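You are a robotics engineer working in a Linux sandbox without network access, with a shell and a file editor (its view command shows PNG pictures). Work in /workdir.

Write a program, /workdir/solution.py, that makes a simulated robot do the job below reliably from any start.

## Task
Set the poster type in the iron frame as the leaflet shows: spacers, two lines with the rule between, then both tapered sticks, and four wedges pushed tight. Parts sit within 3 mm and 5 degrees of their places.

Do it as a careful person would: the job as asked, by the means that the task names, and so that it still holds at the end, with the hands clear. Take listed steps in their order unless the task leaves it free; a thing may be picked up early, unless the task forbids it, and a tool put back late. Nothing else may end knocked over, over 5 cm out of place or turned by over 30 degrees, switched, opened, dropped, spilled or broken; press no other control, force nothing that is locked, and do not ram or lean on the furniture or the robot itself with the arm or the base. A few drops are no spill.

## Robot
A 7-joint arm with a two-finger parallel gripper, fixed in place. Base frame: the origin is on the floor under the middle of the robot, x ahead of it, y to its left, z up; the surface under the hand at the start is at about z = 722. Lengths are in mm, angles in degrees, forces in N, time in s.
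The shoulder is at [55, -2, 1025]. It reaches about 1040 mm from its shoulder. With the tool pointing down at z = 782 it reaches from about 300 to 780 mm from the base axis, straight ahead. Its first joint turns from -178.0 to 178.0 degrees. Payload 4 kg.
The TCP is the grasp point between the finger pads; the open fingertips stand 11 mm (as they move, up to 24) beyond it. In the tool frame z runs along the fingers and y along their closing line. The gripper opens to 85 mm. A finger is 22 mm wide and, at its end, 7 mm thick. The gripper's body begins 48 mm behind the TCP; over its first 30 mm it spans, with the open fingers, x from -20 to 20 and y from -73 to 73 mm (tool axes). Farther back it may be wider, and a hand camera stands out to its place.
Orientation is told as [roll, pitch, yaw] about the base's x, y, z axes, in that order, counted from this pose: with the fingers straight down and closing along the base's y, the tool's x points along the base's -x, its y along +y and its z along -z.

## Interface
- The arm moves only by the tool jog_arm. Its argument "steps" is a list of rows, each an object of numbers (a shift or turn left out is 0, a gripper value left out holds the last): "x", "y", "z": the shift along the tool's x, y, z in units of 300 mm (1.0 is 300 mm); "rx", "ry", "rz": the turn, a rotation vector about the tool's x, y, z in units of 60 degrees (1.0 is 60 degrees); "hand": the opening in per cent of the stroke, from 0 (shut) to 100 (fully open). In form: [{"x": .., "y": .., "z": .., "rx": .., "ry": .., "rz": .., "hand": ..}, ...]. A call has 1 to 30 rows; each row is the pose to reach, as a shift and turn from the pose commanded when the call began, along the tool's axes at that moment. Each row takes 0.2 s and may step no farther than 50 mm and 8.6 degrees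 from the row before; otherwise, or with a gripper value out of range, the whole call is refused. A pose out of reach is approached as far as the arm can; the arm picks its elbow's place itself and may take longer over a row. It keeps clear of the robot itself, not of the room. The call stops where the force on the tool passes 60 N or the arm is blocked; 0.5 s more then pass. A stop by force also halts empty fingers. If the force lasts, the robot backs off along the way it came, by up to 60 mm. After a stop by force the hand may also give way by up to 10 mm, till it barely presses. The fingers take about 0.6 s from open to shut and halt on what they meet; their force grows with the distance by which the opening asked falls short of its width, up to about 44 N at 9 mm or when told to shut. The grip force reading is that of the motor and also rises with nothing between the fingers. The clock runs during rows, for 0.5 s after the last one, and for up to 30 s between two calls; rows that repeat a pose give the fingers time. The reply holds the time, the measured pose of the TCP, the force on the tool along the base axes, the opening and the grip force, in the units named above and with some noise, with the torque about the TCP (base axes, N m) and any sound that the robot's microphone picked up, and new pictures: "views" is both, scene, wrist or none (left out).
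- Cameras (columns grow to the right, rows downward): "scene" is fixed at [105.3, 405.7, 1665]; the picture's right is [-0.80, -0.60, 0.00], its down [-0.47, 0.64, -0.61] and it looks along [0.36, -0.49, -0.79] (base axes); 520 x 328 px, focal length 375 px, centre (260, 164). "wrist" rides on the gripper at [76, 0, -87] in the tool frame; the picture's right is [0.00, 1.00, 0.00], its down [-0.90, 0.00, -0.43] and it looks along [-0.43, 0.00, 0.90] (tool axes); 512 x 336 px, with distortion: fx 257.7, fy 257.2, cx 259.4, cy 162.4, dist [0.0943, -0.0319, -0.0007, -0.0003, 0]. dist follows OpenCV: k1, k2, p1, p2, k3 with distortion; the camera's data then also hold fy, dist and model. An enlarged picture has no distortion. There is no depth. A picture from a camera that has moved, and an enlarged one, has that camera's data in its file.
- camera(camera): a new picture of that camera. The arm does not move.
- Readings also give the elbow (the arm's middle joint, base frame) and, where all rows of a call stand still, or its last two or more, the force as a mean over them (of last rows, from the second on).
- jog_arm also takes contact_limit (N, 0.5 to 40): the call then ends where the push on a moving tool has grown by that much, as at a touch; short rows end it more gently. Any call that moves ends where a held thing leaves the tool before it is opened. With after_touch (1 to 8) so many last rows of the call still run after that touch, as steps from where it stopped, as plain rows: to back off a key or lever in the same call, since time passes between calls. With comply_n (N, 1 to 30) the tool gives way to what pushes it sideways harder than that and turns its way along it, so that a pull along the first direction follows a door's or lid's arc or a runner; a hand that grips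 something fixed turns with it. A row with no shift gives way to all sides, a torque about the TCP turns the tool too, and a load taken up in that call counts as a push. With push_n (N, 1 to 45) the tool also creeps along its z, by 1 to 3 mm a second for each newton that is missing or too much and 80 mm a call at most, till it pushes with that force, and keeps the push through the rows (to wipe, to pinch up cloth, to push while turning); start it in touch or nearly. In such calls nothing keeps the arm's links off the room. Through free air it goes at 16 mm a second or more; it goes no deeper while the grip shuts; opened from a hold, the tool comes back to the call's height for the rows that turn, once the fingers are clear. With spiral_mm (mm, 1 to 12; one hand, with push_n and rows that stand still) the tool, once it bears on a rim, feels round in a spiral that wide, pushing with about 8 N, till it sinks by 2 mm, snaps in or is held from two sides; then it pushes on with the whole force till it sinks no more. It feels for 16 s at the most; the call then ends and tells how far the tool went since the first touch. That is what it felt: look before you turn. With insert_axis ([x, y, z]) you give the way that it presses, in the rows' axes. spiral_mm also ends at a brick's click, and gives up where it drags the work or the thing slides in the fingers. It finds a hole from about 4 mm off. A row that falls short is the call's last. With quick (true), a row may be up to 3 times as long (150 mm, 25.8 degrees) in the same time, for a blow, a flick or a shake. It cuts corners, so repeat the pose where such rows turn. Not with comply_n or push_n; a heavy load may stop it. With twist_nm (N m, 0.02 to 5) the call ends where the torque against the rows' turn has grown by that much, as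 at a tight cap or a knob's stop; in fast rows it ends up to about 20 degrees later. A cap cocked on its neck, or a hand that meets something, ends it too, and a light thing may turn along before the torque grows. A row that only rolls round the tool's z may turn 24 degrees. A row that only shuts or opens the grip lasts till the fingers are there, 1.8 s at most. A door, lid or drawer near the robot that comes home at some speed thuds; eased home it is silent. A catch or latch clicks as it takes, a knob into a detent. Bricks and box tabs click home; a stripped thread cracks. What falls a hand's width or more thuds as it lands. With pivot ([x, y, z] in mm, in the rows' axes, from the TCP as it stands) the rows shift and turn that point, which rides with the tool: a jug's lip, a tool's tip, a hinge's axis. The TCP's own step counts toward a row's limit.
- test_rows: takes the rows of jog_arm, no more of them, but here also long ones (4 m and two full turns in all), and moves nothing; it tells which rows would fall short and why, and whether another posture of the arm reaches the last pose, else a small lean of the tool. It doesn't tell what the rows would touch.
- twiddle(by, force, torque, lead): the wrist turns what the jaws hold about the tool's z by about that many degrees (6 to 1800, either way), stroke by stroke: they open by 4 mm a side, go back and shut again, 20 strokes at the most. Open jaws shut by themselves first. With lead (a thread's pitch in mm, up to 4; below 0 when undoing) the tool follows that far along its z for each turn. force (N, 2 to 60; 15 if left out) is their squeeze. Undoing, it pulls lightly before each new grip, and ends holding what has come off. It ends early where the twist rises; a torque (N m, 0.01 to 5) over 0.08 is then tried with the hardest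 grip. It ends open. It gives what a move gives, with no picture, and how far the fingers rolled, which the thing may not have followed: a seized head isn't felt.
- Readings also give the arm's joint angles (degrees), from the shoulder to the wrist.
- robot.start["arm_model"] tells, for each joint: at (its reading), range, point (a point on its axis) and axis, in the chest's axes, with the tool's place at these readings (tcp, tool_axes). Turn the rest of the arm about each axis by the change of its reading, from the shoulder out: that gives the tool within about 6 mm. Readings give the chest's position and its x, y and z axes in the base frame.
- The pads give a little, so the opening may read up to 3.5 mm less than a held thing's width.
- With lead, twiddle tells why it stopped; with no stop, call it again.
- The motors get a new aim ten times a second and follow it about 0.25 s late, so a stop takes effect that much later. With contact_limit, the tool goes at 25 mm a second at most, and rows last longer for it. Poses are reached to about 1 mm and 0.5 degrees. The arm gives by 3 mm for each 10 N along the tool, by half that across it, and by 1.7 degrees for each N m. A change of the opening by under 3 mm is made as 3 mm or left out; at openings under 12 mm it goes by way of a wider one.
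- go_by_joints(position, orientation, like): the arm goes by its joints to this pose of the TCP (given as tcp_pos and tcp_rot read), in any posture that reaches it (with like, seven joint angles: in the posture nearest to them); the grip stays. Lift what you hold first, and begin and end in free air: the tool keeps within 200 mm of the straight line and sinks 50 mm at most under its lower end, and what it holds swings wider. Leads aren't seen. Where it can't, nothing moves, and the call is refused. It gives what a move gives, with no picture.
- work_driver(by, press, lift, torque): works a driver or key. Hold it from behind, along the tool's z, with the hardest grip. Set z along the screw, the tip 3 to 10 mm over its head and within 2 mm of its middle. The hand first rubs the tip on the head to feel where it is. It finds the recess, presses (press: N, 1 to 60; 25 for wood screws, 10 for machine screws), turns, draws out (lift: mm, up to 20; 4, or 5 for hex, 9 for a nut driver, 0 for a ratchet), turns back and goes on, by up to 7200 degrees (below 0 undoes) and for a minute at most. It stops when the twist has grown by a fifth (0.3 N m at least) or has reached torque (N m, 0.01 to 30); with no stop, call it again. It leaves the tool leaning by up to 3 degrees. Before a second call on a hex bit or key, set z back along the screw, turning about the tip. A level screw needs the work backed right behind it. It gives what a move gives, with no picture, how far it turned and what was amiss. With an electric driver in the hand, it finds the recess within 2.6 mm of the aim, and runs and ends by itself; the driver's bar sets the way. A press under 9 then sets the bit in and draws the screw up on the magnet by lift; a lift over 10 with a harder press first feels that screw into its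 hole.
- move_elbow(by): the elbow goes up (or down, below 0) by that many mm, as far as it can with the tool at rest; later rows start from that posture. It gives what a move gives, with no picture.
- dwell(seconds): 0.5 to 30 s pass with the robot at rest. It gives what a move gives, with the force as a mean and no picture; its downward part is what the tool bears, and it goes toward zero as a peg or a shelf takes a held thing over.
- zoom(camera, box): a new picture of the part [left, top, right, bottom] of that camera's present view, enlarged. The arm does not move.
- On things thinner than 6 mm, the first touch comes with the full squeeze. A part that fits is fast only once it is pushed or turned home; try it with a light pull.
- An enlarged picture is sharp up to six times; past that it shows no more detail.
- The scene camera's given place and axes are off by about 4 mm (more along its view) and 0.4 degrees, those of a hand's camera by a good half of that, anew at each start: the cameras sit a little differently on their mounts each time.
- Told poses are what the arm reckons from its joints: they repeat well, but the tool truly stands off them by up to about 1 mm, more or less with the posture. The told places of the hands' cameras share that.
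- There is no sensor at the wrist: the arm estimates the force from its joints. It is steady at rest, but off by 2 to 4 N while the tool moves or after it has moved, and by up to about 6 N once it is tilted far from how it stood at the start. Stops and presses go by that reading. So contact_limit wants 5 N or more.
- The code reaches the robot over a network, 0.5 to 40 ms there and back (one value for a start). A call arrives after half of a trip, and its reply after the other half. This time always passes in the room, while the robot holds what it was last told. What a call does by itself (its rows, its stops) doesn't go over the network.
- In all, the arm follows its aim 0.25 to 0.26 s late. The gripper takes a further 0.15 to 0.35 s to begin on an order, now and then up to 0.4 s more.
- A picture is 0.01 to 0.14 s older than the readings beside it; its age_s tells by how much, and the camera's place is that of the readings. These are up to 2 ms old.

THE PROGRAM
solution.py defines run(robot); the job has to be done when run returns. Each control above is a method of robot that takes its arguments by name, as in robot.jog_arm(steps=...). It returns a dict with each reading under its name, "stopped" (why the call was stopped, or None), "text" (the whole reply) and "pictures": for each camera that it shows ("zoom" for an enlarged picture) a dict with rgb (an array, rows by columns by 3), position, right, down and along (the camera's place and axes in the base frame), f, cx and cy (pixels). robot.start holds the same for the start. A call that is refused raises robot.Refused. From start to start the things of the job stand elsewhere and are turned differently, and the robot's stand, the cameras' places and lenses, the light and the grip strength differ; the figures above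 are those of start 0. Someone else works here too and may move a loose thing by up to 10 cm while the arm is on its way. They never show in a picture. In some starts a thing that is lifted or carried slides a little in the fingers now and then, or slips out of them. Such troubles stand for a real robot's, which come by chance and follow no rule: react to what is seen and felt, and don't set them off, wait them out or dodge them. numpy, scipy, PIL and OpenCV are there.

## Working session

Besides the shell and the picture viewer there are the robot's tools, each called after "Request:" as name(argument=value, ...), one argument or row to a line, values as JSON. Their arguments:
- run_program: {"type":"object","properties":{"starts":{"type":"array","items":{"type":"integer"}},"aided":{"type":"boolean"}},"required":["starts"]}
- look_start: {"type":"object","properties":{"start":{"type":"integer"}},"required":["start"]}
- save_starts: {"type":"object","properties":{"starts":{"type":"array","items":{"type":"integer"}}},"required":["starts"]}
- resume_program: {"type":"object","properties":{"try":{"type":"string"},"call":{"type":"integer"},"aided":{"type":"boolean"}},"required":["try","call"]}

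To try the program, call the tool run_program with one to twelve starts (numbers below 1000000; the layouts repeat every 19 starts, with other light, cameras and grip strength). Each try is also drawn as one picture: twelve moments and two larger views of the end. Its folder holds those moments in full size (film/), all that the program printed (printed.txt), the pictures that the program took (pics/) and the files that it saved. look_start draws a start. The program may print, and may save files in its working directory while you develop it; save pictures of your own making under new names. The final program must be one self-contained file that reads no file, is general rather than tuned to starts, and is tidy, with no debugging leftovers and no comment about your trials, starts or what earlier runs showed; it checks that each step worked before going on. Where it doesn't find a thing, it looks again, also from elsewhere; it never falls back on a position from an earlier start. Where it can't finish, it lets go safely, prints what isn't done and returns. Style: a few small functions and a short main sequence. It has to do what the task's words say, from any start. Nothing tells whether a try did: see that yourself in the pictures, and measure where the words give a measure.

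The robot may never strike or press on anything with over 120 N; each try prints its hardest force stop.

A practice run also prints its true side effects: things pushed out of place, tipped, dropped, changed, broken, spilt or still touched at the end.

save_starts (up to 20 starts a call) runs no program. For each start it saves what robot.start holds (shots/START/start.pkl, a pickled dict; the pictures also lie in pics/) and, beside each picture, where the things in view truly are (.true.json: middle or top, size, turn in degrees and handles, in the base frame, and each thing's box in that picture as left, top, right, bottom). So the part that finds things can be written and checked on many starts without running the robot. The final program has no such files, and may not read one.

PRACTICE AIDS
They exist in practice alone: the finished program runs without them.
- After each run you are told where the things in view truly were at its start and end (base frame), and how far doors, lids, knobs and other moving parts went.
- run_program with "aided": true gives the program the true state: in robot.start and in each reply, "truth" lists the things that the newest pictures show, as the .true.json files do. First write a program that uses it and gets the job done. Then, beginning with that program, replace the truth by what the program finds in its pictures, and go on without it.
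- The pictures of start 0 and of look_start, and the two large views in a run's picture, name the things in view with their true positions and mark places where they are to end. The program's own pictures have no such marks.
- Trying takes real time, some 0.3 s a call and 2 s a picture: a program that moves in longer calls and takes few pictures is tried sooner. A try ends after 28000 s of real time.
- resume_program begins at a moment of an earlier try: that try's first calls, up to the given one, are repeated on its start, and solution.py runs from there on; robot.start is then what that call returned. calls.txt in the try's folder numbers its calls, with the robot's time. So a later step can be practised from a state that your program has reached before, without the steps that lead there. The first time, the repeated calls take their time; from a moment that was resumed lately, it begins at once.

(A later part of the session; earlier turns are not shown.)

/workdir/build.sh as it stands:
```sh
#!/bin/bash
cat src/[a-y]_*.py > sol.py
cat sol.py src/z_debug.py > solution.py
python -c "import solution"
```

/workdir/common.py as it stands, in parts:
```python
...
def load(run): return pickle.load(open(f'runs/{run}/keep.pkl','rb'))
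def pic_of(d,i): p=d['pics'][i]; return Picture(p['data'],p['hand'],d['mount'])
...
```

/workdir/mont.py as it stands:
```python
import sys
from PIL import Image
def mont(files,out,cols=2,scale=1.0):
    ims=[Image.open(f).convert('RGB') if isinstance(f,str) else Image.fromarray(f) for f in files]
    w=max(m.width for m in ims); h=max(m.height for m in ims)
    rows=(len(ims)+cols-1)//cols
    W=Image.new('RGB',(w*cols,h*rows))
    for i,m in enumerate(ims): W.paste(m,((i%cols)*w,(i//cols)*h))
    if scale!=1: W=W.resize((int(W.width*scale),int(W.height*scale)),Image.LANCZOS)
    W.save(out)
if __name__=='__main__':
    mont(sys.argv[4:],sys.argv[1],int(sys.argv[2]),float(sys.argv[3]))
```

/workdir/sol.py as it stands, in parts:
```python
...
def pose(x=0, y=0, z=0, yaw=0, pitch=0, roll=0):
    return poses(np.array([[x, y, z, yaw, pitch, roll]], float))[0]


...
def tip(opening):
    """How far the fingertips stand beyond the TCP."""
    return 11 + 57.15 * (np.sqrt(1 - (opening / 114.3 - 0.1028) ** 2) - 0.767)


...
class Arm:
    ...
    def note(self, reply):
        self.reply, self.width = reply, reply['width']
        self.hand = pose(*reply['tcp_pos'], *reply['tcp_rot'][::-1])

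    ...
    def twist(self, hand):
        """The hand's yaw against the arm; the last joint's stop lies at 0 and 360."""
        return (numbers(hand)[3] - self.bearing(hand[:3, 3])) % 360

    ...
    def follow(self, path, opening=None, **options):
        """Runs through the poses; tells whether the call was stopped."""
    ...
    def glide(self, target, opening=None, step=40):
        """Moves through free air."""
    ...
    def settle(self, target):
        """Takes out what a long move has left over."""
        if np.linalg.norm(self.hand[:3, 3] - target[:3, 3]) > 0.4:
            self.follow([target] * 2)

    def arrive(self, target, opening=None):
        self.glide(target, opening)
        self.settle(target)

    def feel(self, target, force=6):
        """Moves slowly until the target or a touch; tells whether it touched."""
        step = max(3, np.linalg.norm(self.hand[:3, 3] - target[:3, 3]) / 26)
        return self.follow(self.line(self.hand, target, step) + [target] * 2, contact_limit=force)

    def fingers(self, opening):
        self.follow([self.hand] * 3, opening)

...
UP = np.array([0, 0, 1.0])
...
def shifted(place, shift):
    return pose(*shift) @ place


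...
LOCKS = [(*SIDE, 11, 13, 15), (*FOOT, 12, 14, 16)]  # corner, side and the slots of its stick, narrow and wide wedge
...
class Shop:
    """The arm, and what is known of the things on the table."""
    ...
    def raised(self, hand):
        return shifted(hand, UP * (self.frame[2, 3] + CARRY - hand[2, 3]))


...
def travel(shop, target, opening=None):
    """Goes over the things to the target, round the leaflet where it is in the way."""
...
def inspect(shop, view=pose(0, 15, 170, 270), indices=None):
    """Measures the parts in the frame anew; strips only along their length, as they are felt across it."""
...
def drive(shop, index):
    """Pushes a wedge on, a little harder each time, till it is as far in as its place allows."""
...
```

View /workdir/start0/pics/000_scene.png

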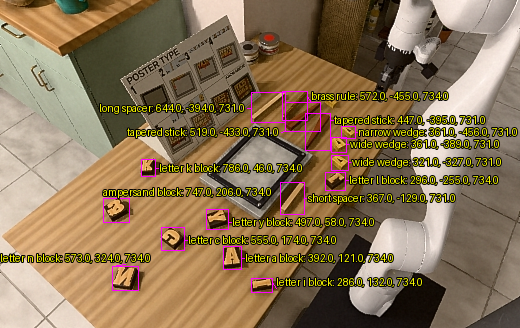

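```bash
cd /workdir && ls v | head -100; ls runs/013_start41 runs/013_start41/film
```

```text
a.png
b.png
m0.png
m27.png
runs/013_start41:
calls.txt
film
film.png
keep.pkl
log.txt
pics
printed.txt
solution.py

runs/013_start41/film:
00_0s.png
01_20s.png
02_85s.png
03_113s.png
04_147s.png
05_209s.png
06_265s.png
07_366s.png
08_455s.png
09_563s.png
10_776s.png
11_850s.png
```

```bash
cd /workdir && cat > t_leafview.py <<'EOF'
from common import *
d=load('013_start41')
for i,p in enumerate(d['pics'][:20]): print(i,p['stack'],p['n'])
ims=[d['pics'][i]['data']['rgb'] for i in (1,6,7)]
mont(ims,'v/a.png',2,1.3)
EOF
python t_leafview.py; ls runs/00[2-7]*/pics | head -50; ls pics | head
```

```text
0 ['measure_frame', 'find_frame'] 1
1 ['measure_frame', 'find_frame'] 4
2 ['measure_frame'] 8
3 ['measure_frame'] 10
4 ['measure_frame'] 12
5 ['measure_frame'] 14
6 ['measure_frame'] 16
7 ['measure_frame'] 18
8 ['measure_frame'] 20
9 ['measure_frame'] 22
10 ['measure_frame'] 24
11 ['survey'] 26
12 ['survey'] 28
13 ['survey'] 30
14 ['survey'] 32
15 ['survey'] 34
16 ['survey'] 36
17 ['survey'] 38
18 ['set_part', 'take', 'approach'] 41
19 ['set_part', 'put_in', 'check_hold'] 49
runs/002_start1/pics:
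000_scene.json
000_scene.png
000_wrist.json
000_wrist.png

runs/003_start0/pics:
000_scene.json
000_scene.png
000_wrist.json
000_wrist.png
001_zoom.json
001_zoom.png
002_zoom.json
002_zoom.png
003_zoom.json
003_zoom.png
004_zoom.json
004_zoom.png
005_zoom.json
005_zoom.png
006_zoom.json
006_zoom.png

runs/004_start0/pics:
000_scene.json
000_scene.png
000_wrist.json
000_wrist.png
001_scene.json
001_scene.png
001_wrist.json
001_wrist.png
002_zoom.json
002_zoom.png
003_zoom.json
003_zoom.png
004_zoom.json
004_zoom.png
005_zoom.json
005_zoom.png
006_zoom.json
006_zoom.png
007_zoom.json
007_zoom.png
008_scene.json
008_scene.png
008_wrist.json
008_wrist.png
009_scene.json
```

View /workdir/runs/013_start41/film.png

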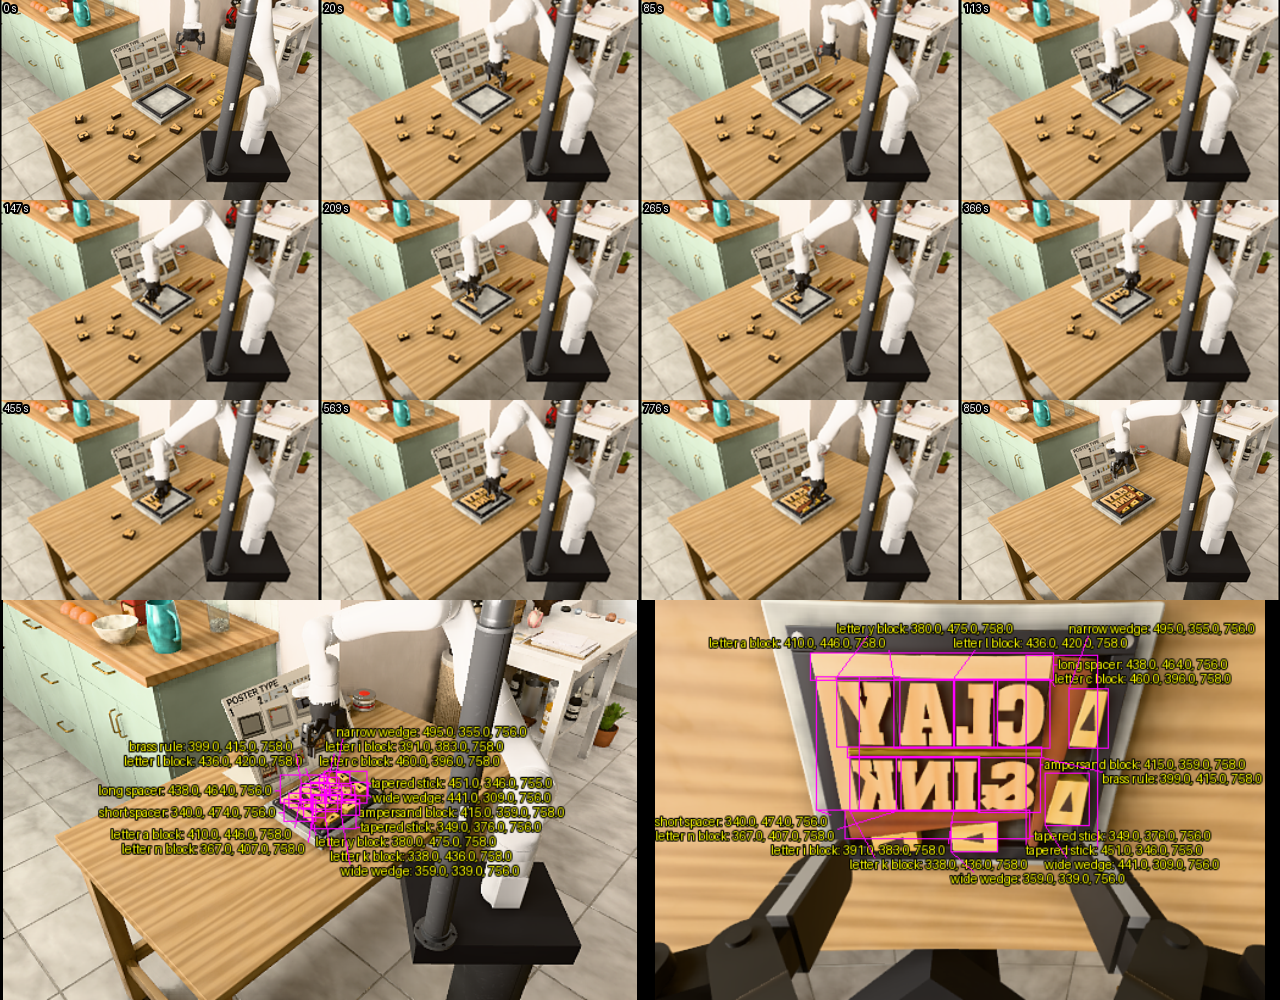

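```bash
cd /workdir && python -c "
from mont import mont
import glob
f=sorted(glob.glob('runs/004_start0/pics/*zoom.png'))[:6]
print(f)
mont(f,'v/a.png',3,0.8)"
```

```text
['runs/004_start0/pics/002_zoom.png', 'runs/004_start0/pics/003_zoom.png', 'runs/004_start0/pics/004_zoom.png', 'runs/004_start0/pics/005_zoom.png', 'runs/004_start0/pics/006_zoom.png', 'runs/004_start0/pics/007_zoom.png']
```

View /workdir/v/a.png

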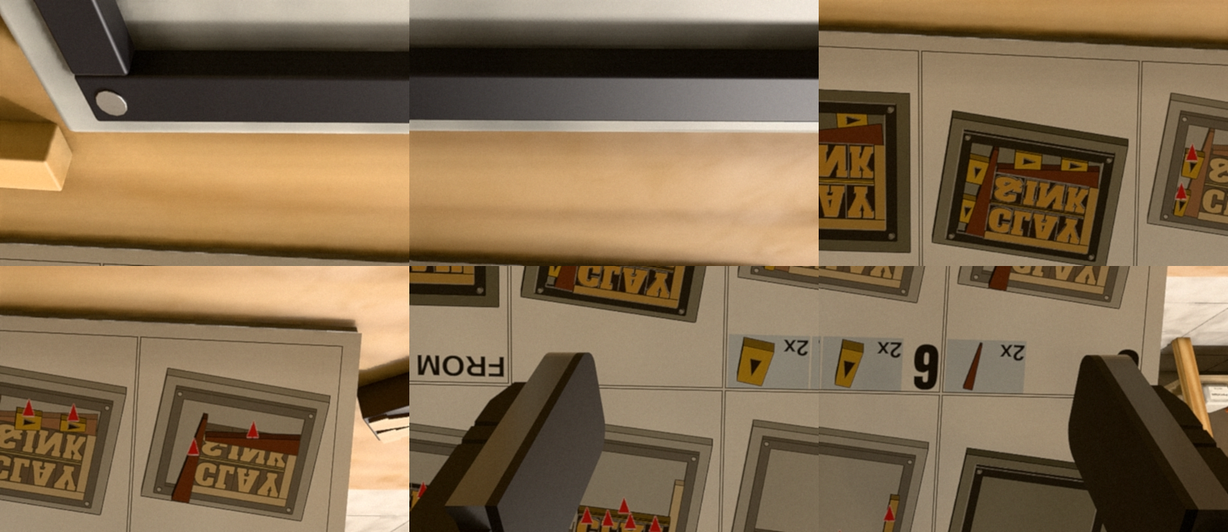

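```bash
cd /workdir && sed -n '448,456p' runs/013_start41/calls.txt | cut -c1-200; head -3 runs/013_start41/calls.txt | cut -c1-200; grep -n "tighten" -B8 runs/013_start52/log.txt | cut -c1-600; grep "#" runs/013_start41/log.txt | sed -n '/w [0-9]/p' | awk '{print}' | grep -n "w 1[0-9]\.\|w 3[0-9]\.\|w 4[0-9]\." | head -12 | cut -c1-200
```

```text
448 778.9 s jog_arm
449 780.2 s jog_arm
450 782.0 s jog_arm
451 782.0 s camera
452 786.9 s jog_arm
453 788.0 s jog_arm
454 788.9 s jog_arm
455 790.8 s jog_arm
456 792.4 s jog_arm
1 0.0 s camera
2 8.8 s go_by_joints
3 9.9 s jog_arm
708-    #463 t=794 jog_3  [ 15.6 -68.4  34.4 -85.9  -0.7   0.2] F [0.04, -1.41, 0.81] w 46.8 0.1 j3 -11.1 j7 2.8 e 1317 
709-    #464 t=795 jog_4  [ 13.3 -67.2  72.1 -85.9  -0.5   0.2] F [-0.58, -0.73, 0.14] w 46.8 0.0 j3 -12.0 j7 3.3 e 1337 
710-  < put_in [  15.7  -67.6    0.  -176.     0.     0. ]
711-  > inspect 
712-    #465 t=797 jog_6  [  0.8  15.1 169.5 -90.1   0.   -0.1] F [0.23, -0.12, 0.69] w 84.8 0.1 j3 -11.7 j7 0.5 e 1326 
713-    #466 pic 71
714-  < inspect [79.  58.4 83.6 85.2 85.5 85.5 39.6 81.6 84.2 84.6 83.9 53.7 55.2 67.3 65.2 64.4 73.4]
715-    miss long[ 0.3 -0.2  0. ] shor[ 0.  -0.7  0. ] Y[ 0.4  0.2 -0.6] A[ 0.4  0.1 -0.2] L[ 0.3  0.1 -0.2] C[0.3 0.1 0.5] rule[ 0.6 -0.2  0. ] K[0.7 0.2 0.2] N[ 0.4  0.1 -0.1] I[ 0.4  0.  -0.1] &[ 0.5 -0.   0.2] stic[ 0.4  2.  -0.4] stic[-2.   0.2  0.1] narr[-0.2 -2.9 -1.5] narr[ 2.   0.8 -0.4] wide[-0.5 -3.4 -0.4] wide[2.4 1.  0. ]
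716:> tighten 
26:    #45 t=94 jog_3  [ 264.    84.4    7.4 -179.5    0.     0.1] F [0.51, -0.69, 0.78] w 14.9 24.5 j3 25.4 j7 -55.1 e 1209 
27:    #46 t=96 jog_6  [ 264.5   83.8   71.6 -179.5    0.     0.1] F [-0.47, -1.23, -0.08] w 14.9 24.3 j3 26.2 j7 -56.3 e 1238 
28:    #47 t=100 jog_20  [ 40.2  64.7  73.  -36.5   0.2   0.1] F [1.7, -0.8, -1.6] w 14.9 25.0 j3 -6.8 j7 49.5 e 1296 
29:    #48 t=102 jog_7  [-16.3  58.2  71.   -0.1   0.   -0.1] F [0.52, 0.07, -1.29] w 14.9 24.8 j3 -16.1 j7 74.5 e 1292 
30:    #50 t=103 jog_3  [-15.6  58.4  59.5  -0.1   0.   -0.1] F [-0.62, 0.99, -1.39] w 14.9 25.0 j3 -15.9 j7 74.3 e 1288 
31:    #51 t=104 jog_2  [-16.4  58.2  59.5   0.4   0.   -0.1] F [0.4, -0.1, -1.0] w 14.9 24.8 j3 -16.0 j7 74.6 e 1288 
32:    #52 t=107 jog_11 6 [-16.1  59.3  34.1  -0.1   0.1  -0.1] F [0.84, -1.08, -0.74] w 14.9 24.6 j3 -14.1 j7 74.8 e 1276 
33:    #53 t=109 jog_7 6 [-21.7  59.2  34.4  -0.2  -0.3  -0.2] F [1.3, -1.1, -0.9] w 14.9 24.6 j3 -13.9 j7 73.9 e 1276 stopped in row 6: TOUCH
34:    #54 t=110 jog_4 6 [-21.6  59.2  31.4  -0.2  -0.2  -0.2] F [1.79, -0.49, 0.35] w 14.9 24.8 j3 -13.9 j7 73.9 e 1274 
49:    #71 t=137 jog_3  [-271.9 -147.7    6.3   -4.9    0.5   -0.1] F [-0.39, 1.12, 0.4] w 15.2 24.7 j3 -11.8 j7 33.6 e 1314 
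50:    #72 t=139 jog_6  [-272.2 -147.8   71.9   -4.9    0.4   -0.1] F [-0.39, 0.59, -0.7] w 14.9 24.8 j3 -14.2 j7 34.8 e 1347 
51:    #73 t=142 jog_14  [-79.9   7.5  72.6 -90.    0.2  -0. ] F [-0.38, 0.22, -0.98] w 14.9 24.9 j3 8.3 j7 -6.9 e 1324 
```

```bash
cd /workdir && grep -n "set_part 13" -A135 runs/013_start41/log.txt | grep -v "j3.*XXX" | cut -c1-150 | grep -v "miss long" | sed -n '12,32p;44,64p'
```

```text
(no output)
```

```bash
cd /workdir && grep -n "set_part" runs/013_start41/log.txt | tail -6; awk '/set_part/{n++} n>=14' runs/013_start41/log.txt | sed -n '1,130p' | awk '/> put_in/{p=1} /< put_in/{print; p=0} p' | cut -c1-160 | sed 's/j3.*e [0-9]* //'
```

```text
506:> set_part  11
542:> set_part  12
579:> set_part  13
609:> set_part  14
638:> set_part  15
668:> set_part  16
  > put_in  narrow wedge
    #385 t=672 jog_10  [103.6  27.8  72.  176.1   0.   -0.1] F [-0.63, 0.45, -1.45] w 41.9 25.0 
    > check_hold  narrow wedge
      #386 pic 60
    < check_hold [0.66,0.66,[ 0.8 -0.1 -1.4  0.2  0.  -1.3]]
    #387 t=673 jog_3  [105.3  26.5  63.8 175.7  -0.1   0.2] F [-0.53, -0.23, -0.82] w 41.9 24.7 
    #388 t=674 jog_2  [104.4  27.1  63.7 175.7  -0.1   0.2] F [-0.5, 0.2, -1.0] w 41.9 24.7 
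    #389 t=676 jog_7 6 [103.5  27.3  50.4 176.2   0.2  -0.1] F [-0.25, 0.41, -1.14] w 41.9 24.9 
    #390 t=677 jog_7 6 [100.2  26.9  50.5 175.8   0.3  -0.1] F [0.6, -0.8, -2.3] w 41.9 24.7 stopped in row 5: TOUCH
    #391 t=679 jog_7 6 [100.1  27.6  36.2 175.8   0.3  -0.1] F [1.15, -1.3, 0.23] w 41.9 24.3 
    #392 t=681 jog_6 6 [101.3  35.3  36.2 175.8   0.3  -0.1] F [0.09, -3.26, 1.04] w 41.9 24.7 
    #393 t=683 jog_3  [101.3  35.3  36.1 175.8   0.2  -0.2] F [0.14, 0.18, -0.48] w 47.1 0.0 
    #394 t=684 jog_4  [ 99.7  36.5  71.7 175.8   0.2  -0.2] F [-1.08, 0.74, -0.33] w 47.1 0.0 
  < put_in [95.3 35.8  0.  85.8  0.   0. ]
  > put_in  narrow wedge
    #403 t=706 jog_21  [-48.9 -81.8  69.7 -86.1  -0.2   0.2] F [-0.45, -0.75, -1.3] w 41.9 25.1 
    > check_hold  narrow wedge
      #404 pic 63
    < check_hold [0.52,0.54,[ 0.6 -0.2 -2.3 -0.4  0.  -2.9]]
    #405 t=708 jog_3  [-49.  -82.4  64.6 -85.6   0.2  -0.1] F [-0.34, -0.28, -1.17] w 41.9 24.4 
    #406 t=708 jog_2  [-49.1 -82.3  62.5 -86.1  -0.1   0.2] F [0.4, -0.3, -0.5] w 41.9 24.6 
    #407 t=710 jog_7 6 [-49.  -82.8  50.3 -86.1   0.2  -0.1] F [0.84, -0.47, -0.74] w 41.9 24.4 
    #408 t=712 jog_7 6 [-48.9 -79.2  49.7 -85.8   0.   -0.1] F [-1.6, -0.7, -1.1] w 41.9 25.2 stopped in row 4: TOUCH
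    #409 t=714 jog_7 6 [-48.9 -79.3  35.3 -85.9   0.1  -0.1] F [-0.38, 1.73, -0.23] w 41.9 24.8 
    #410 t=715 jog_6 6 [-58.2 -80.1  35.2 -85.9   0.    0. ] F [0.02, -2.88, -1.12] w 41.9 24.6 
    #411 t=717 jog_3  [-58.6 -78.7  35.3 -85.9   0.    0. ] F [-0.2, -0.46, -1.58] w 46.8 0.1 
    #412 t=718 jog_4  [-59.1 -78.8  72.5 -85.9   0.   -0.1] F [-0.3, 1.61, -1.15] w 47.1 0.0 
  < put_in [ -58.7  -73.7    0.  -175.9    0.     0. ]
  > put_in  wide wedge
    #422 t=735 jog_8  [ 93.7 -44.9  71.8 175.9  -0.1   0. ] F [0.23, 1.8, -0.79] w 41.9 24.5 
    > check_hold  wide wedge
      #423 pic 66
    < check_hold [0.58,0.59,[ 0.9 -0.1 -2.   0.1  0.  -1.2]]
    #424 t=737 jog_3  [ 94.3 -46.4  64.3 175.8  -0.1   0. ] F [1.16, 0.07, -0.57] w 41.9 24.9 
    #425 t=738 jog_2  [ 94.  -45.9  63.4 175.8   0.3   0.3] F [0.5, 0.8, -0.4] w 41.9 25.3 
    #426 t=739 jog_7 6 [ 93.2 -46.3  51.  175.9  -0.1   0. ] F [0.06, 0.04, -0.07] w 41.9 24.3 
    #427 t=741 jog_7 6 [ 89.1 -46.6  51.2 175.7   0.    0. ] F [0.2, -0.8, -1.6] w 41.9 24.7 stopped in row 5: TOUCH
    #428 t=743 jog_8 6 [ 89.3 -45.9  36.1 176.    0.   -0.3] F [1.58, -1.34, -0.12] w 41.9 24.6 
    #429 t=745 jog_6 6 [ 90.1 -37.9  35.9 175.9   0.   -0.1] F [-0.18, -5.17, 1.78] w 41.9 24.5 
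    #430 t=747 jog_3  [ 90.2 -37.9  35.9 175.8   0.   -0.1] F [-0.71, -0.52, -1.16] w 47.1 0.1 
    #431 t=748 jog_4  [ 88.8 -36.1  71.3 175.9   0.   -0.1] F [-0.21, 0.51, -0.23] w 47.1 0.0 
  < put_in [ 88.9 -37.8   0.   85.9   0.    0. ]
  > put_in  wide wedge
    #441 t=769 jog_15  [ 23.8 -72.   71.2 -85.9   0.    0.4] F [1.05, 0.46, -1.2] w 41.9 25.0 
    > check_hold  wide wedge
      #442 pic 69
    < check_hold [0.46,0.48,[ 1.  -0.2 -2.2 -0.6  0.  -2.1]]
    #443 t=771 jog_3  [ 24.3 -71.8  63.3 -85.9   0.   -0.3] F [0.91, 1.1, -1.76] w 41.9 24.4 
    #444 t=773 jog_7 6 [ 23.9 -71.4  49.6 -85.9   0.   -0.3] F [0.18, 1.0, -1.91] w 41.9 24.8 
    #445 t=774 jog_7 6 [ 24.3 -68.3  48.6 -85.7  -0.5  -0.3] F [0.2, 1.0, -0.8] w 41.9 24.6 stopped in row 4: TOUCH
    #446 t=776 jog_7 6 [ 24.3 -68.5  35.7 -85.7  -0.2   0. ] F [-0.51, -0.42, -0.52] w 41.9 24.4 
    #447 t=778 jog_6 6 [ 14.8 -69.5  35.2 -85.7  -0.4   0.2] F [-0.69, -3.19, 0.89] w 41.9 24.5 
    #448 t=779 jog_3  [ 14.1 -67.8  35.2 -85.7   0.   -0.2] F [-0.59, -1.2, 0.08] w 46.8 0.1 
    #449 t=780 jog_4  [ 13.9 -67.8  72.3 -85.7   0.   -0.2] F [0.05, -0.63, -1.44] w 47.1 0.0 
  < put_in [  14.8  -68.3    0.  -175.7    0.     0. ]
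```

```bash
cd /workdir && cat > t_v.py <<'EOF'
from common import *
d=load('013_start41')
ims=[]
for i in (73,74):
    p=pic_of(d,i); im=cv2.resize(d['pics'][i]['data']['rgb'],None,fx=1.25,fy=1.25,interpolation=cv2.INTER_CUBIC)
    ims.append(im)
d=load('013_start52')
for i in (74,75):
    p=pic_of(d,i); im=cv2.resize(d['pics'][i]['data']['rgb'],None,fx=1.25,fy=1.25,interpolation=cv2.INTER_CUBIC)
    ims.append(im)
mont(ims,'v/a.png',2,1)
EOF
python t_v.py; awk '/> tighten/{p=1} p' runs/013_start52/log.txt | sed 's/j3.*e [0-9]* //; s/miss long.* &\[[^]]*\]//' | cut -c1-170
```

```text
> tighten 
  > pinch  [-115.8 -511.5 -746.3  -45.     0.     0. ] 1
    #467 t=802 jog_15  [  95.6   48.6   72.  -180.     0.1    0.2] F [0.25, -0.83, 0.06] w 74.9 0.0 
    #468 t=803 jog_3  [  96.6   47.8   44.5 -180.    -0.3   -0.2] F [-1.07, -0.33, 0.31] w 74.9 0.0 
    #469 t=804 jog_2  [  96.3   47.9   44.6 -180.     0.1    0. ] F [-1.1, -0.1, 1.0] w 74.9 0.0 
    #470 t=806 jog_7 6 [  96.6   47.8   32.3 -180.     0.1    0. ] F [-0.42, -1.37, 0.13] w 74.9 0.2 
    #471 t=807 jog_2  [  95.7   48.4   32.4 -180.     0.1    0. ] F [-0.4, -1.6, 0.3] w 74.9 0.2 
    #472 t=809 jog_3  [  95.6   48.3   32.6 -180.     0.1    0. ] F [-0.88, -1.28, 0.45] w 61.1 5.6 
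    #473 t=810 jog_3  [  95.6   48.3   32.6 -180.     0.1    0. ] F [-0.74, -1.16, 0.23] w 67.6 0.0 
    #474 t=812 jog_4  [  96.7   48.2   72.3 -180.     0.1    0. ] F [-0.36, -1.25, 0.12] w 67.6 0.0 
  > inspect  [ -52.2 -539.8 -636.3  -45.     0.     0. ] [11,13,15]
    #475 t=815 jog_14  [ 87.5  16.3 109.6 -90.1   0.   -0.1] F [0.3, -0.77, -0.44] w 85.3 0.1 
    #476 pic 72
  < inspect [61.9 78.7 72.6]
     stic[ 0.3  0.1 -0. ] stic[-2.   0.2  0.1] narr[ 0.1  1.2 -0.4] narr[ 2.   0.8 -0.4] wide[-0.1 -3.2 -0.1] wide[2.4 1.  0. ]
  > pinch  [-146.9 -713.7 -746.3   45.     0.     0. ] -1
    #477 t=817 jog_7  [-70.7 -74.9  72.6 -90.3   0.    0. ] F [-0.29, -1.07, -0.54] w 75.1 0.1 
    #478 t=818 jog_3  [-70.3 -73.9  44.1 -89.8   0.    0. ] F [-0.95, -0.9, 0.56] w 75.1 0.0 
    #479 t=819 jog_2  [-70.2 -73.8  44.2 -89.8   0.    0. ] F [-1.1, -1.1, 0.9] w 75.1 0.1 
    #480 t=821 jog_6 6 [-69.9 -74.3  32.6 -90.4   0.    0. ] F [-0.83, -0.68, -0.18] w 75.1 0.1 
    #481 t=822 jog_3  [-70.1 -74.1  33.  -90.2   0.1   0. ] F [-0.8, -0.11, 0.07] w 60.8 3.8 
    #482 t=824 jog_3  [-69.5 -74.5  32.8 -90.2   0.1   0. ] F [-0.82, -0.11, 0.25] w 67.6 0.1 
    #483 t=825 jog_4  [-70.2 -74.7  71.7 -90.3   0.1   0. ] F [-0.19, -0.73, 0.43] w 67.6 0.0 
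  > inspect  [ -83.2 -685.4 -636.3   45.     0.     0. ] [12,14,16]
    #484 t=828 jog_15  [-37.9 -64.8 109.9   0.2   0.1   0.1] F [0.18, -1.03, -0.56] w 85.3 0.1 
    #485 pic 73
  < inspect [65.9 77.7 73.9]
     stic[ 0.3  0.1 -0. ] stic[ 2.  -0.4 -0.1] narr[ 0.1  1.2 -0.4] narr[-1.4 -0.1  0.2] wide[-0.1 -3.2 -0.1] wide[ 2.3 -0.4 -0.3]
  > drive  15
    #486 t=832 jog_15  [ 90.  -72.8  71.6 -90.1  -0.4   0.1] F [-0.66, -0.55, 0.24] w 0.0 26.5 
    #487 t=833 jog_3  [ 90.4 -74.1  50.2 -90.1   0.   -0.1] F [0.81, -0.54, -0.46] w 0.0 26.1 
    #488 t=834 jog_2  [ 90.5 -72.6  50.5 -90.1   0.   -0.1] F [0.6, -0.3, 0.3] w 0.0 26.7 
    #489 t=836 jog_7 6 [ 90.7 -72.4  37.1 -89.6   0.   -0.1] F [0.56, -0.96, 0.89] w 0.0 26.7 
    #490 t=837 jog_2  [ 90.5 -70.4  37.1 -89.6   0.   -0.1] F [1.0, -1.8, 1.0] w 0.0 26.4 
    #491 t=838 jog_2  [ 90.9 -67.3  37.5 -89.6   0.   -0.1] F [0.6, -1.8, 1.1] w 0.0 26.7 
    #492 t=839 jog_2  [ 90.6 -66.   37.4 -89.6  -0.2  -0.2] F [-1.8, -2.5, 1.7] w 0.0 26.7 
    #493 t=840 jog_2  [ 90.5 -65.6  37.1 -89.7  -0.    0.1] F [-1.6, -3.3, 1.0] w 0.0 26.2 
    #494 t=841 jog_2  [ 90.8 -73.2  37.4 -89.7   0.3   0.1] F [-0.3, -1.2, 0.1] w 0.0 26.6 
    #495 t=842 jog_4  [ 90.5 -72.8  72.1 -89.7   0.2   0.1] F [-0.44, -0.49, -0.35] w 0.0 26.1 
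  > inspect  [ -52.2 -539.8 -636.3  -45.     0.     0. ] [11,13,15]
    #496 t=844 jog_5  [ 87.1  16.2 109.7 -90.1  -0.1  -0.2] F [-0.84, -0.97, 0.19] w 85.3 0.0 
    #497 pic 74
  < inspect [61.6 78.2 71. ]
     stic[ 0.3  0.7 -0.1] stic[ 2.  -0.4 -0.1] narr[ 0.1  1.2 -0.5] narr[-1.4 -0.1  0.2] wide[0.2 1.8 0.7] wide[ 2.3 -0.4 -0.3]
  > drive  16
    #498 t=848 jog_15  [ 51.  -69.4  71.9 179.9   0.4  -0.2] F [0.61, -1.01, 0.86] w 0.0 23.9 
    #499 t=849 jog_3  [ 49.3 -69.3  49.6 179.9  -0.3   0. ] F [0.14, -0.85, -0.41] w 0.0 24.5 
    #500 t=850 jog_2  [ 50.5 -68.9  49.6 179.9   0.2   0.3] F [-0.8, -0.9, -0.8] w 0.0 24.5 
    #501 t=851 jog_7 6 [  50.5  -68.5   37.4 -180.    -0.3    0. ] F [0.29, 0.05, 0.37] w 0.0 24.0 
    #502 t=852 jog_2  [  47.1  -68.2   38.  -180.    -0.2    0. ] F [0.3, -0.3, -0.1] w 0.0 24.3 
    #503 t=853 jog_2  [  44.5  -68.3   37.6 -180.    -0.2    0. ] F [0.8, -0.7, -0.3] w 0.0 24.6 
    #504 t=854 jog_2  [ 44.2 -68.3  37.7 179.9  -0.1  -0.1] F [2.8, -1.7, -0.3] w 0.0 24.6 
    #505 t=855 jog_2  [ 44.  -68.3  37.8 179.9   0.    0. ] F [3.1, -3.4, 0.0] w 0.0 23.7 
    #506 t=856 jog_2  [ 43.9 -68.3  38.3 179.8   0.1  -0.1] F [4.6, -4.1, 0.0] w 0.0 23.9 
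    #507 t=857 jog_2  [ 43.8 -68.3  38.4 179.8   0.1  -0.1] F [4.3, -3.9, -0.1] w 0.0 24.4 
    #508 t=858 jog_2  [ 43.5 -68.3  38.7 179.8   0.1  -0.1] F [4.5, -4.0, -0.1] w 0.0 24.1 
    #509 t=859 jog_2  [  49.9  -68.1   37.9 -179.9   -0.2    0. ] F [0.8, -0.7, 0.1] w 0.0 24.4 
    #510 t=860 jog_4  [  50.7  -68.7   72.3 -179.9   -0.2    0. ] F [0.49, -1.04, -0.15] w 0.0 24.0 
  > inspect  [ -83.2 -685.4 -636.3   45.     0.     0. ] [12,14,16]
    #511 t=865 jog_20  [-23.6 -65.7 103.8 -29.9   0.    0.3] F [-0.2, -1.1, 0.4] w 85.3 0.0 
    #512 t=866 jog_6  [-37.9 -64.8 109.3   0.    0.    0. ] F [0.29, -1.1, 0.74] w 85.3 0.1 
    #513 pic 75
  < inspect [65.  77.  72.8]
     stic[ 0.3  0.7 -0.1] stic[-0.2 -0.2 -0. ] narr[ 0.1  1.2 -0.5] narr[-1.2  0.2  0. ] wide[0.2 1.8 0.7] wide[-1.9 -0.2 -0.2]
  > inspect 
    #514 t=870 jog_15  [  0.3  14.4 170.1 -90.2   0.1   0.1] F [0.6, -0.77, -0.1] w 85.3 0.1 
    #515 pic 76
  < inspect [79.4 55.  84.  85.6 85.9 85.9 41.1 81.2 84.3 84.8 84.8 55.7 55.3 68.9 66.4 65.9 72.5]
     stic[0.4 0.6 0.1] stic[0.7 0.4 0.1] narr[ 0.4  0.6 -0.6] narr[-0.5  0.2 -0.8] wide[0.6 1.4 0.1] wide[-1.6 -0.   0. ]
```

View /workdir/v/a.png

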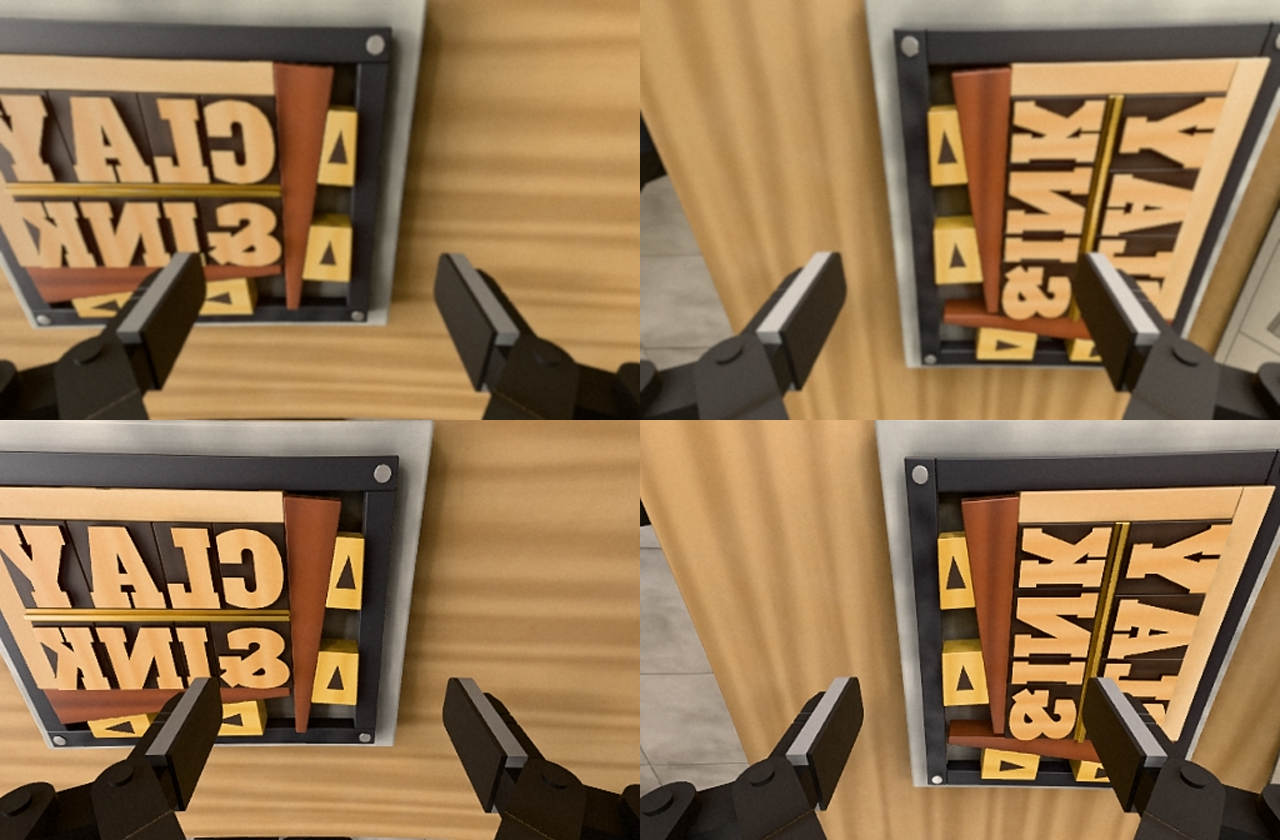

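```bash
cd /workdir && cat > resume.py <<'EOF'
"""usage: resume.py RUN PIC BODYFILE -> solution.py that goes on from that picture"""
import sys,pickle,base64,os
run,i,body=sys.argv[1],int(sys.argv[2]),open(sys.argv[3]).read()
d=pickle.load(open(f'runs/{run}/keep.pkl','rb')); p=d['pics'][i]
st=dict(frame=p['frame'],mount=p['mount'],leaflet=p['leaflet'],loose=p['loose'],placed=p['placed'],hand=p['hand'])
os.system('./build.sh')
src=open('sol.py').read()+f'''
import pickle as _p, base64 as _b
_ST=_p.loads(_b.b64decode({base64.b64encode(pickle.dumps(st))!r}))
def _restore(robot):
    shop=Shop.__new__(Shop); arm=shop.arm=Arm.__new__(Arm); arm.robot=robot; arm.shoulder=np.array([55.,-2,1024.7]); arm.mount=_ST['mount']
    arm.note(robot.dwell(seconds=0.5))
    shop.frame,shop.leaflet,shop.loose,shop.placed,shop.load=_ST['frame'],_ST['leaflet'],_ST['loose'],_ST['placed'],None
    _S['shop']=shop
    return shop
'''+body+open('src/z_debug.py').read()
open('solution.py','w').write(src); print('call',p['n'],p['stack'])
EOF
cat > body1.py <<'EOF'
def run(robot):
    shop=_restore(robot); arm=shop.arm
    for corner, side, *parts in LOCKS:
        inspect(shop, corner @ pose(65, side * 25, 110), parts)
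        for asks in ((59,56),(53,),(50,),(0,)):
            hand = min((shop.frame @ corner @ pose(33.2, side * 34.3, 13.2 + tip(59), turn) for turn in (90, 270)), key=lambda hand: abs(arm.twist(hand) - 180))
            travel(shop, shop.raised(hand), 75)
            arm.arrive(shifted(hand, 12 * UP)); arm.feel(hand); arm.settle(hand)
            for ask in asks:
                arm.fingers(ask); arm.follow([arm.hand]*5)
            arm.fingers(68); arm.glide(shop.raised(hand), step=20)
            inspect(shop, corner @ pose(65, side * 25, 110), parts)
    for corner, side, *parts in LOCKS:
        drive(shop, parts[2])
        inspect(shop, corner @ pose(65, side * 25, 110), parts)
    inspect(shop)
EOF
python resume.py 013_start52 71 body1.py; grep -n "shoulder" src/e_arm.py | head -2
```

```text
call 466 ['set_part', 'inspect']
28:        self.shoulder = robot.start['chest position'] + np.multiply(robot.start['arm_model']['point'][0], [1, 1, 0])
37:        return np.degrees(np.arctan2(point[1] - self.shoulder[1], point[0] - self.shoulder[0]))
```

Request:
resume_program(
  try="013_start52",
  call=466,
  aided=true,
)

```text
start 52: the program ran to its end; ended at 1016 s after 120 calls; force stops 0; side effects: none; picture: runs/014_start52/film.png
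truly, at the start (base frame, mm): long spacer middle [767.0, 248.0, 731.0], turned -39.0 degrees; short spacer middle [250.0, 501.0, 731.0], turned -44.0 degrees; letter c block middle [117.0, 675.0, 734.0], turned -91.0 degrees; letter l block middle [376.0, 174.0, 734.0], turned -128.0 degrees; letter a block middle [403.0, 538.0, 734.0], turned 128.0 degrees; letter y block middle [355.0, 704.0, 734.0], turned -30.0 degrees; ampersand block middle [195.0, 612.0, 734.0], turned -142.0 degrees; letter i block middle [306.0, 804.0, 734.0], turned -19.0 degrees; letter n block middle [291.0, 291.0, 734.0], turned -68.0 degrees; letter k block middle [173.0, 420.0, 734.0], turned -137.0 degrees; brass rule middle [727.0, 220.0, 734.0], turned -35.0 degrees; tapered stick middle [693.0, 174.0, 731.0], turned -49.0 degrees; tapered stick middle [653.0, 107.0, 731.0], turned 141.0 degrees; wide wedge middle [515.0, 116.0, 731.0], turned 55.0 degrees; wide wedge middle [554.0, 69.0, 731.0], turned 56.0 degrees; narrow wedge middle [553.0, -10.0, 731.0], turned 55.0 degrees
truly, at the end (base frame, mm): long spacer middle [544.0, 429.0, 756.0], turned -45.0 degrees; short spacer middle [447.0, 439.0, 756.0], turned -135.0 degrees; letter c block middle [567.0, 360.0, 758.0], turned -45.0 degrees; letter l block middle [542.0, 385.0, 758.0], turned -45.0 degrees; letter a block middle [516.0, 411.0, 758.0], turned -45.0 degrees; letter y block middle [487.0, 440.0, 758.0], turned -45.0 degrees; ampersand block middle [522.0, 324.0, 758.0], turned -45.0 degrees; letter i block middle [497.0, 348.0, 758.0], turned -45.0 degrees; letter n block middle [473.0, 372.0, 758.0], turned -45.0 degrees; letter k block middle [445.0, 401.0, 758.0], turned -45.0 degrees; brass rule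 middle [506.0, 380.0, 758.0], turned -45.0 degrees; tapered stick middle [458.0, 339.0, 756.0], turned -41.0 degrees; tapered stick middle [556.0, 310.0, 756.0], turned -139.0 degrees; wide wedge middle [464.0, 304.0, 756.0], turned 139.0 degrees; wide wedge middle [546.0, 273.0, 756.0], turned 41.0 degrees; narrow wedge middle [601.0, 320.0, 756.0], turned 41.0 degrees
calls 120 pics 13 real 332
```

```bash
cd /workdir && sed 's/j3.*e [0-9]* //; s/miss long.* &\[[^]]*\]//' runs/014_start52/log.txt | cut -c1-170 | grep -v "pic \|> inspect\|jog_1[0-9]\|w 7[45]\.\|w 8[45]\."
```

```text
< inspect [60.  77.4 70.6]
   stic[ 0.4  2.1 -0.2] stic[-1.4  0.1 -0.3] narr[-0.3 -2.8 -1.1] narr[ 2.   0.8 -0.6] wide[-0.6 -3.  -0.2] wide[ 2.7  0.9 -0.1]
#9 t=810 jog_3  [  96.1   47.4   32.3 -179.8    0.1    0. ] F [-0.19, 0.23, 1.03] w 61.1 6.9 
#10 t=811 jog_5  [  96.1   47.4   32.3 -179.8    0.1    0. ] F [-0.49, 0.59, 1.5] w 61.1 6.0 
#11 t=813 jog_3  [ 96.3  47.9  32.8 179.8   0.    0.4] F [-2.16, -0.07, 1.49] w 60.8 13.0 
#12 t=815 jog_5  [ 96.3  48.   32.8 179.8   0.    0.4] F [-2.44, -0.06, 1.6] w 60.3 12.1 
#13 t=816 jog_3  [  96.9   48.    32.1 -179.9    0.    -0.1] F [-0.01, -0.12, 0.69] w 68.9 0.0 
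#14 t=818 jog_4  [  96.1   47.6   72.  -179.9    0.    -0.1] F [0.46, -1.34, -0.22] w 68.9 0.1 
< inspect [60.8 78.  72.2]
   stic[-0.1 -0.8 -0.1] stic[-1.4  0.1 -0.3] narr[-0.2  0.8 -0.6] narr[ 2.   0.8 -0.6] wide[-0.3 -3.5 -0.6] wide[ 2.7  0.9 -0.1]
#22 t=835 jog_3  [ 95.6  47.6  33.2 179.8  -0.1   0.1] F [1.15, -0.88, 0.54] w 58.8 17.4 
#23 t=837 jog_5  [ 95.7  47.6  33.3 179.7  -0.1   0.1] F [0.96, -0.88, 2.12] w 58.8 17.0 
#24 t=838 jog_3  [  95.6   47.7   32.4 -180.    -0.1    0.1] F [0.91, -0.87, 0.73] w 68.9 0.1 
#25 t=840 jog_4  [  96.5   48.    72.6 -180.    -0.1    0.1] F [-0.43, -0.53, 0.17] w 68.9 0.0 
< inspect [63.1 79.4 73.9]
   stic[ 0.  -1.6 -0. ] stic[-1.4  0.1 -0.3] narr[ 0.1  1.8 -0.5] narr[ 2.   0.8 -0.6] wide[-0.  -3.2 -0.4] wide[ 2.7  0.9 -0.1]
#33 t=858 jog_3  [ 95.9  48.   32.7 179.4   0.3   0.2] F [-0.82, -0.02, 1.63] w 57.7 20.2 
#34 t=860 jog_5  [ 96.   48.1  32.7 179.3   0.3   0.2] F [-0.07, 0.77, 2.96] w 57.2 19.4 
#35 t=861 jog_3  [ 96.1  48.3  31.8 179.8   0.3   0.2] F [0.48, -0.01, 0.82] w 68.4 0.1 
#36 t=863 jog_5  [  96.8   47.3   72.1 -179.7   -0.2    0. ] F [0.94, -1.23, 0.41] w 68.4 0.0 
< inspect [61.1 78.7 73.4]
   stic[-0.2 -1.7  0. ] stic[-1.4  0.1 -0.3] narr[ 0.   3.  -0.2] narr[ 2.   0.8 -0.6] wide[-0.  -3.2 -0.3] wide[ 2.7  0.9 -0.1]
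#44 t=880 jog_3  [ 95.9  48.8  33.9 178.9   0.   -0.1] F [1.79, 1.5, 0.9] w 55.9 34.4 
#45 t=882 jog_5  [ 95.9  48.9  34.  178.7  -0.1  -0.1] F [2.39, 2.2, 1.38] w 55.6 35.5 
#46 t=884 jog_3  [ 95.8  49.   34.2 178.9  -0.1  -0.1] F [0.02, -0.52, -0.08] w 68.1 0.1 
#47 t=885 jog_4  [  96.5   45.7   70.1 -179.4    0.4    0.2] F [0.18, -0.93, 0.62] w 68.1 0.1 
< inspect [58.4 77.5 72.1]
   stic[-0.4 -1.9  0.1] stic[-1.4  0.1 -0.3] narr[ 0.1  4.3 -0.4] narr[ 2.   0.8 -0.6] wide[-0.1 -3.3 -0.3] wide[ 2.7  0.9 -0.1]
< inspect [65.1 77.6 74.4]
   stic[-0.4 -1.9  0.1] stic[-2.1 -0.9 -0.2] narr[ 0.1  4.3 -0.4] narr[1.7 0.1 0. ] wide[-0.1 -3.3 -0.3] wide[ 2.2 -0.2 -0.3]
#57 t=903 jog_3  [-70.  -73.1  33.6 -90.    0.4   0.1] F [0.6, -0.8, 1.71] w 61.6 6.8 
#58 t=904 jog_5  [-70.  -73.1  33.5 -90.    0.4   0.1] F [0.93, -0.34, 2.59] w 61.1 5.5 
#59 t=906 jog_3  [-70.1 -73.2  33.6 -89.7   0.1  -0.1] F [0.61, -0.63, 3.43] w 60.3 12.8 
#60 t=907 jog_5  [-70.2 -73.1  33.6 -89.7   0.1  -0.1] F [0.04, -0.85, 3.69] w 60.3 12.2 
#61 t=909 jog_3  [-69.9 -73.4  32.8 -90.2   0.1  -0.1] F [-0.42, -1.67, 1.23] w 68.4 0.1 
#62 t=910 jog_4  [-70.3 -74.3  72.2 -89.7   0.    0.3] F [0.44, -0.06, 0.08] w 68.4 0.0 
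< inspect [63.3 77.8 73.8]
   stic[-0.4 -1.9  0.1] stic[ 0.3 -0.2 -0.2] narr[ 0.1  4.3 -0.4] narr[-1.5  0.1  0.2] wide[-0.1 -3.3 -0.3] wide[ 2.  -0.1 -0.2]
#69 t=927 jog_3  [-70.4 -73.6  33.2 -89.6  -0.1   0.3] F [0.43, 0.38, -0.12] w 58.8 17.5 
#70 t=928 jog_5  [-70.4 -73.6  33.3 -89.6  -0.1   0.3] F [-0.18, 1.95, 1.28] w 58.5 16.2 
#71 t=930 jog_3  [-69.7 -74.5  32.3 -89.7  -0.1   0.3] F [0.3, 0.28, 0.29] w 68.4 0.1 
#72 t=931 jog_4  [-69.8 -73.7  71.9 -90.2   0.2  -0.1] F [0.43, -0.3, 0.27] w 68.4 0.0 
< inspect [63.1 77.3 74.2]
   stic[-0.4 -1.9  0.1] stic[ 1.9 -0.3 -0.3] narr[ 0.1  4.3 -0.4] narr[-2.5 -0.1  0.1] wide[-0.1 -3.3 -0.3] wide[ 2.  -0.5 -0.5]
#80 t=949 jog_3  [-70.3 -74.3  33.1 -89.8   0.2  -0.1] F [-1.69, 0.16, 0.75] w 57.2 19.5 
#81 t=951 jog_5  [-70.3 -74.3  33.2 -89.8   0.2  -0.1] F [-0.69, -0.42, 0.73] w 56.7 17.9 
#82 t=952 jog_3  [-69.3 -74.7  32.2 -89.8   0.2  -0.1] F [-0.29, -0.82, 0.33] w 68.1 0.0 
#83 t=954 jog_4  [-69.5 -73.6  72.8 -90.3  -0.3  -0.4] F [0.59, -1.11, 0.43] w 68.1 0.0 
< inspect [62.8 77.8 74. ]
   stic[-0.4 -1.9  0.1] stic[ 2.9  0.1 -0.3] narr[ 0.1  4.3 -0.4] narr[-3.  0. -0.] wide[-0.1 -3.3 -0.3] wide[ 2.4 -0.3 -0.3]
#90 t=971 jog_3  [-70.5 -74.1  33.6 -89.5  -0.1   0. ] F [0.23, -0.79, 2.25] w 54.3 34.3 
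#91 t=972 jog_5  [-70.7 -74.1  33.8 -89.6   0.   -0.1] F [-0.12, -0.62, 4.11] w 54.1 35.2 
#92 t=974 jog_3  [-70.2 -74.4  32.2 -90.1   0.   -0.1] F [-0.08, -0.8, 1.57] w 68.9 0.1 
#93 t=975 jog_4  [-69.6 -74.1  72.3 -90.1   0.   -0.1] F [1.05, -0.51, -0.49] w 68.9 0.0 
< inspect [62.9 78.  74.5]
   stic[-0.4 -1.9  0.1] stic[ 3.6  0.3 -0.4] narr[ 0.1  4.3 -0.4] narr[-4.8 -0.1  0.2] wide[-0.1 -3.3 -0.3] wide[ 2.2 -0.4 -0.3]
> drive  15
  #97 t=984 jog_3  [ 90.8 -74.1  50.  -89.9   0.   -0.1] F [0.12, -0.76, -0.13] w 0.0 28.1 
  #98 t=985 jog_2  [ 90.  -72.3  50.4 -89.9   0.   -0.1] F [-0.2, -0.6, 0.3] w 0.0 28.1 
  #99 t=986 jog_7 6 [ 90.2 -74.   37.3 -89.9   0.   -0.1] F [0.89, -0.5, 0.55] w 0.0 28.1 
  #100 t=987 jog_2  [ 90.5 -70.7  37.6 -89.9   0.    0.4] F [0.9, -1.2, -0.1] w 0.0 28.1 
  #101 t=988 jog_2  [ 90.  -68.3  37.2 -90.    0.    0.3] F [0.9, -1.3, 0.0] w 0.0 28.1 
  #102 t=989 jog_2  [ 90.8 -65.8  37.3 -90.   -0.1   0.3] F [-0.5, -3.1, 0.3] w 0.0 28.2 
  #103 t=990 jog_2  [ 90.6 -65.1  37.3 -90.   -0.1   0.3] F [-0.8, -3.5, 0.2] w 0.0 28.2 
  #104 t=991 jog_2  [ 90.8 -73.9  37.7 -90.    0.1   0.3] F [1.1, -0.5, -0.8] w 0.0 28.5 
  #105 t=992 jog_4  [ 90.3 -73.7  72.2 -90.    0.    0.3] F [0.33, -0.98, 0.26] w 0.0 27.6 
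< inspect [60.3 77.4 68.3]
   stic[ 0.3  0.7 -0.1] stic[ 3.6  0.3 -0.4] narr[ 0.   1.  -0.6] narr[-4.8 -0.1  0.2] wide[0.4 2.  0.4] wide[ 2.2 -0.4 -0.3]
> drive  16
  #109 t=999 jog_3  [ 50.  -68.8  49.8 179.7   0.2   0. ] F [0.29, -0.82, -0.72] w 0.0 28.3 
  #110 t=1001 jog_7 6 [  49.9  -69.3   37.9 -179.8   -0.1    0.3] F [-0.51, -1.38, -0.76] w 0.0 28.7 
  #111 t=1002 jog_2  [  46.8  -68.8   37.8 -179.8   -0.1    0.3] F [-0.1, -0.9, -0.4] w 0.0 28.0 
  #112 t=1003 jog_2  [  44.4  -69.8   37.8 -179.7   -0.1    0.3] F [-0.3, -1.2, -0.5] w 0.0 27.9 
  #113 t=1004 jog_2  [  43.1  -68.7   38.1 -179.7   -0.1    0.3] F [0.0, -1.5, -0.3] w 0.0 28.2 
  #114 t=1005 jog_2  [  50.5  -69.5   37.9 -179.8   -0.1    0.3] F [0.2, -0.6, 0.1] w 0.0 28.3 
  #115 t=1006 jog_4  [  50.4  -69.6   72.1 -179.7   -0.1    0.3] F [1.16, -0.92, 0.57] w 0.0 28.0 
< inspect [60.3 76.4 73.2]
   stic[ 0.3  0.7 -0.1] stic[ 3.   0.6 -0.3] narr[ 0.   1.  -0.6] narr[-4.7  0.2 -0. ] wide[0.4 2.  0.4] wide[-2.7  0.  -0.4]
< inspect [74.6 60.3 84.3 85.5 85.4 85.9 30.2 82.4 84.2 84.8 84.5 54.1 54.2 68.8 66.2 65.5 72.1]
   stic[ 0.4  1.1 -0.2] stic[3.6 1.1 0.2] narr[ 0.4  0.8 -1.1] narr[-4.4 -0.3 -2.1] wide[ 0.5  2.1 -0.3] wide[-2.2  0.2  1.2]
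```

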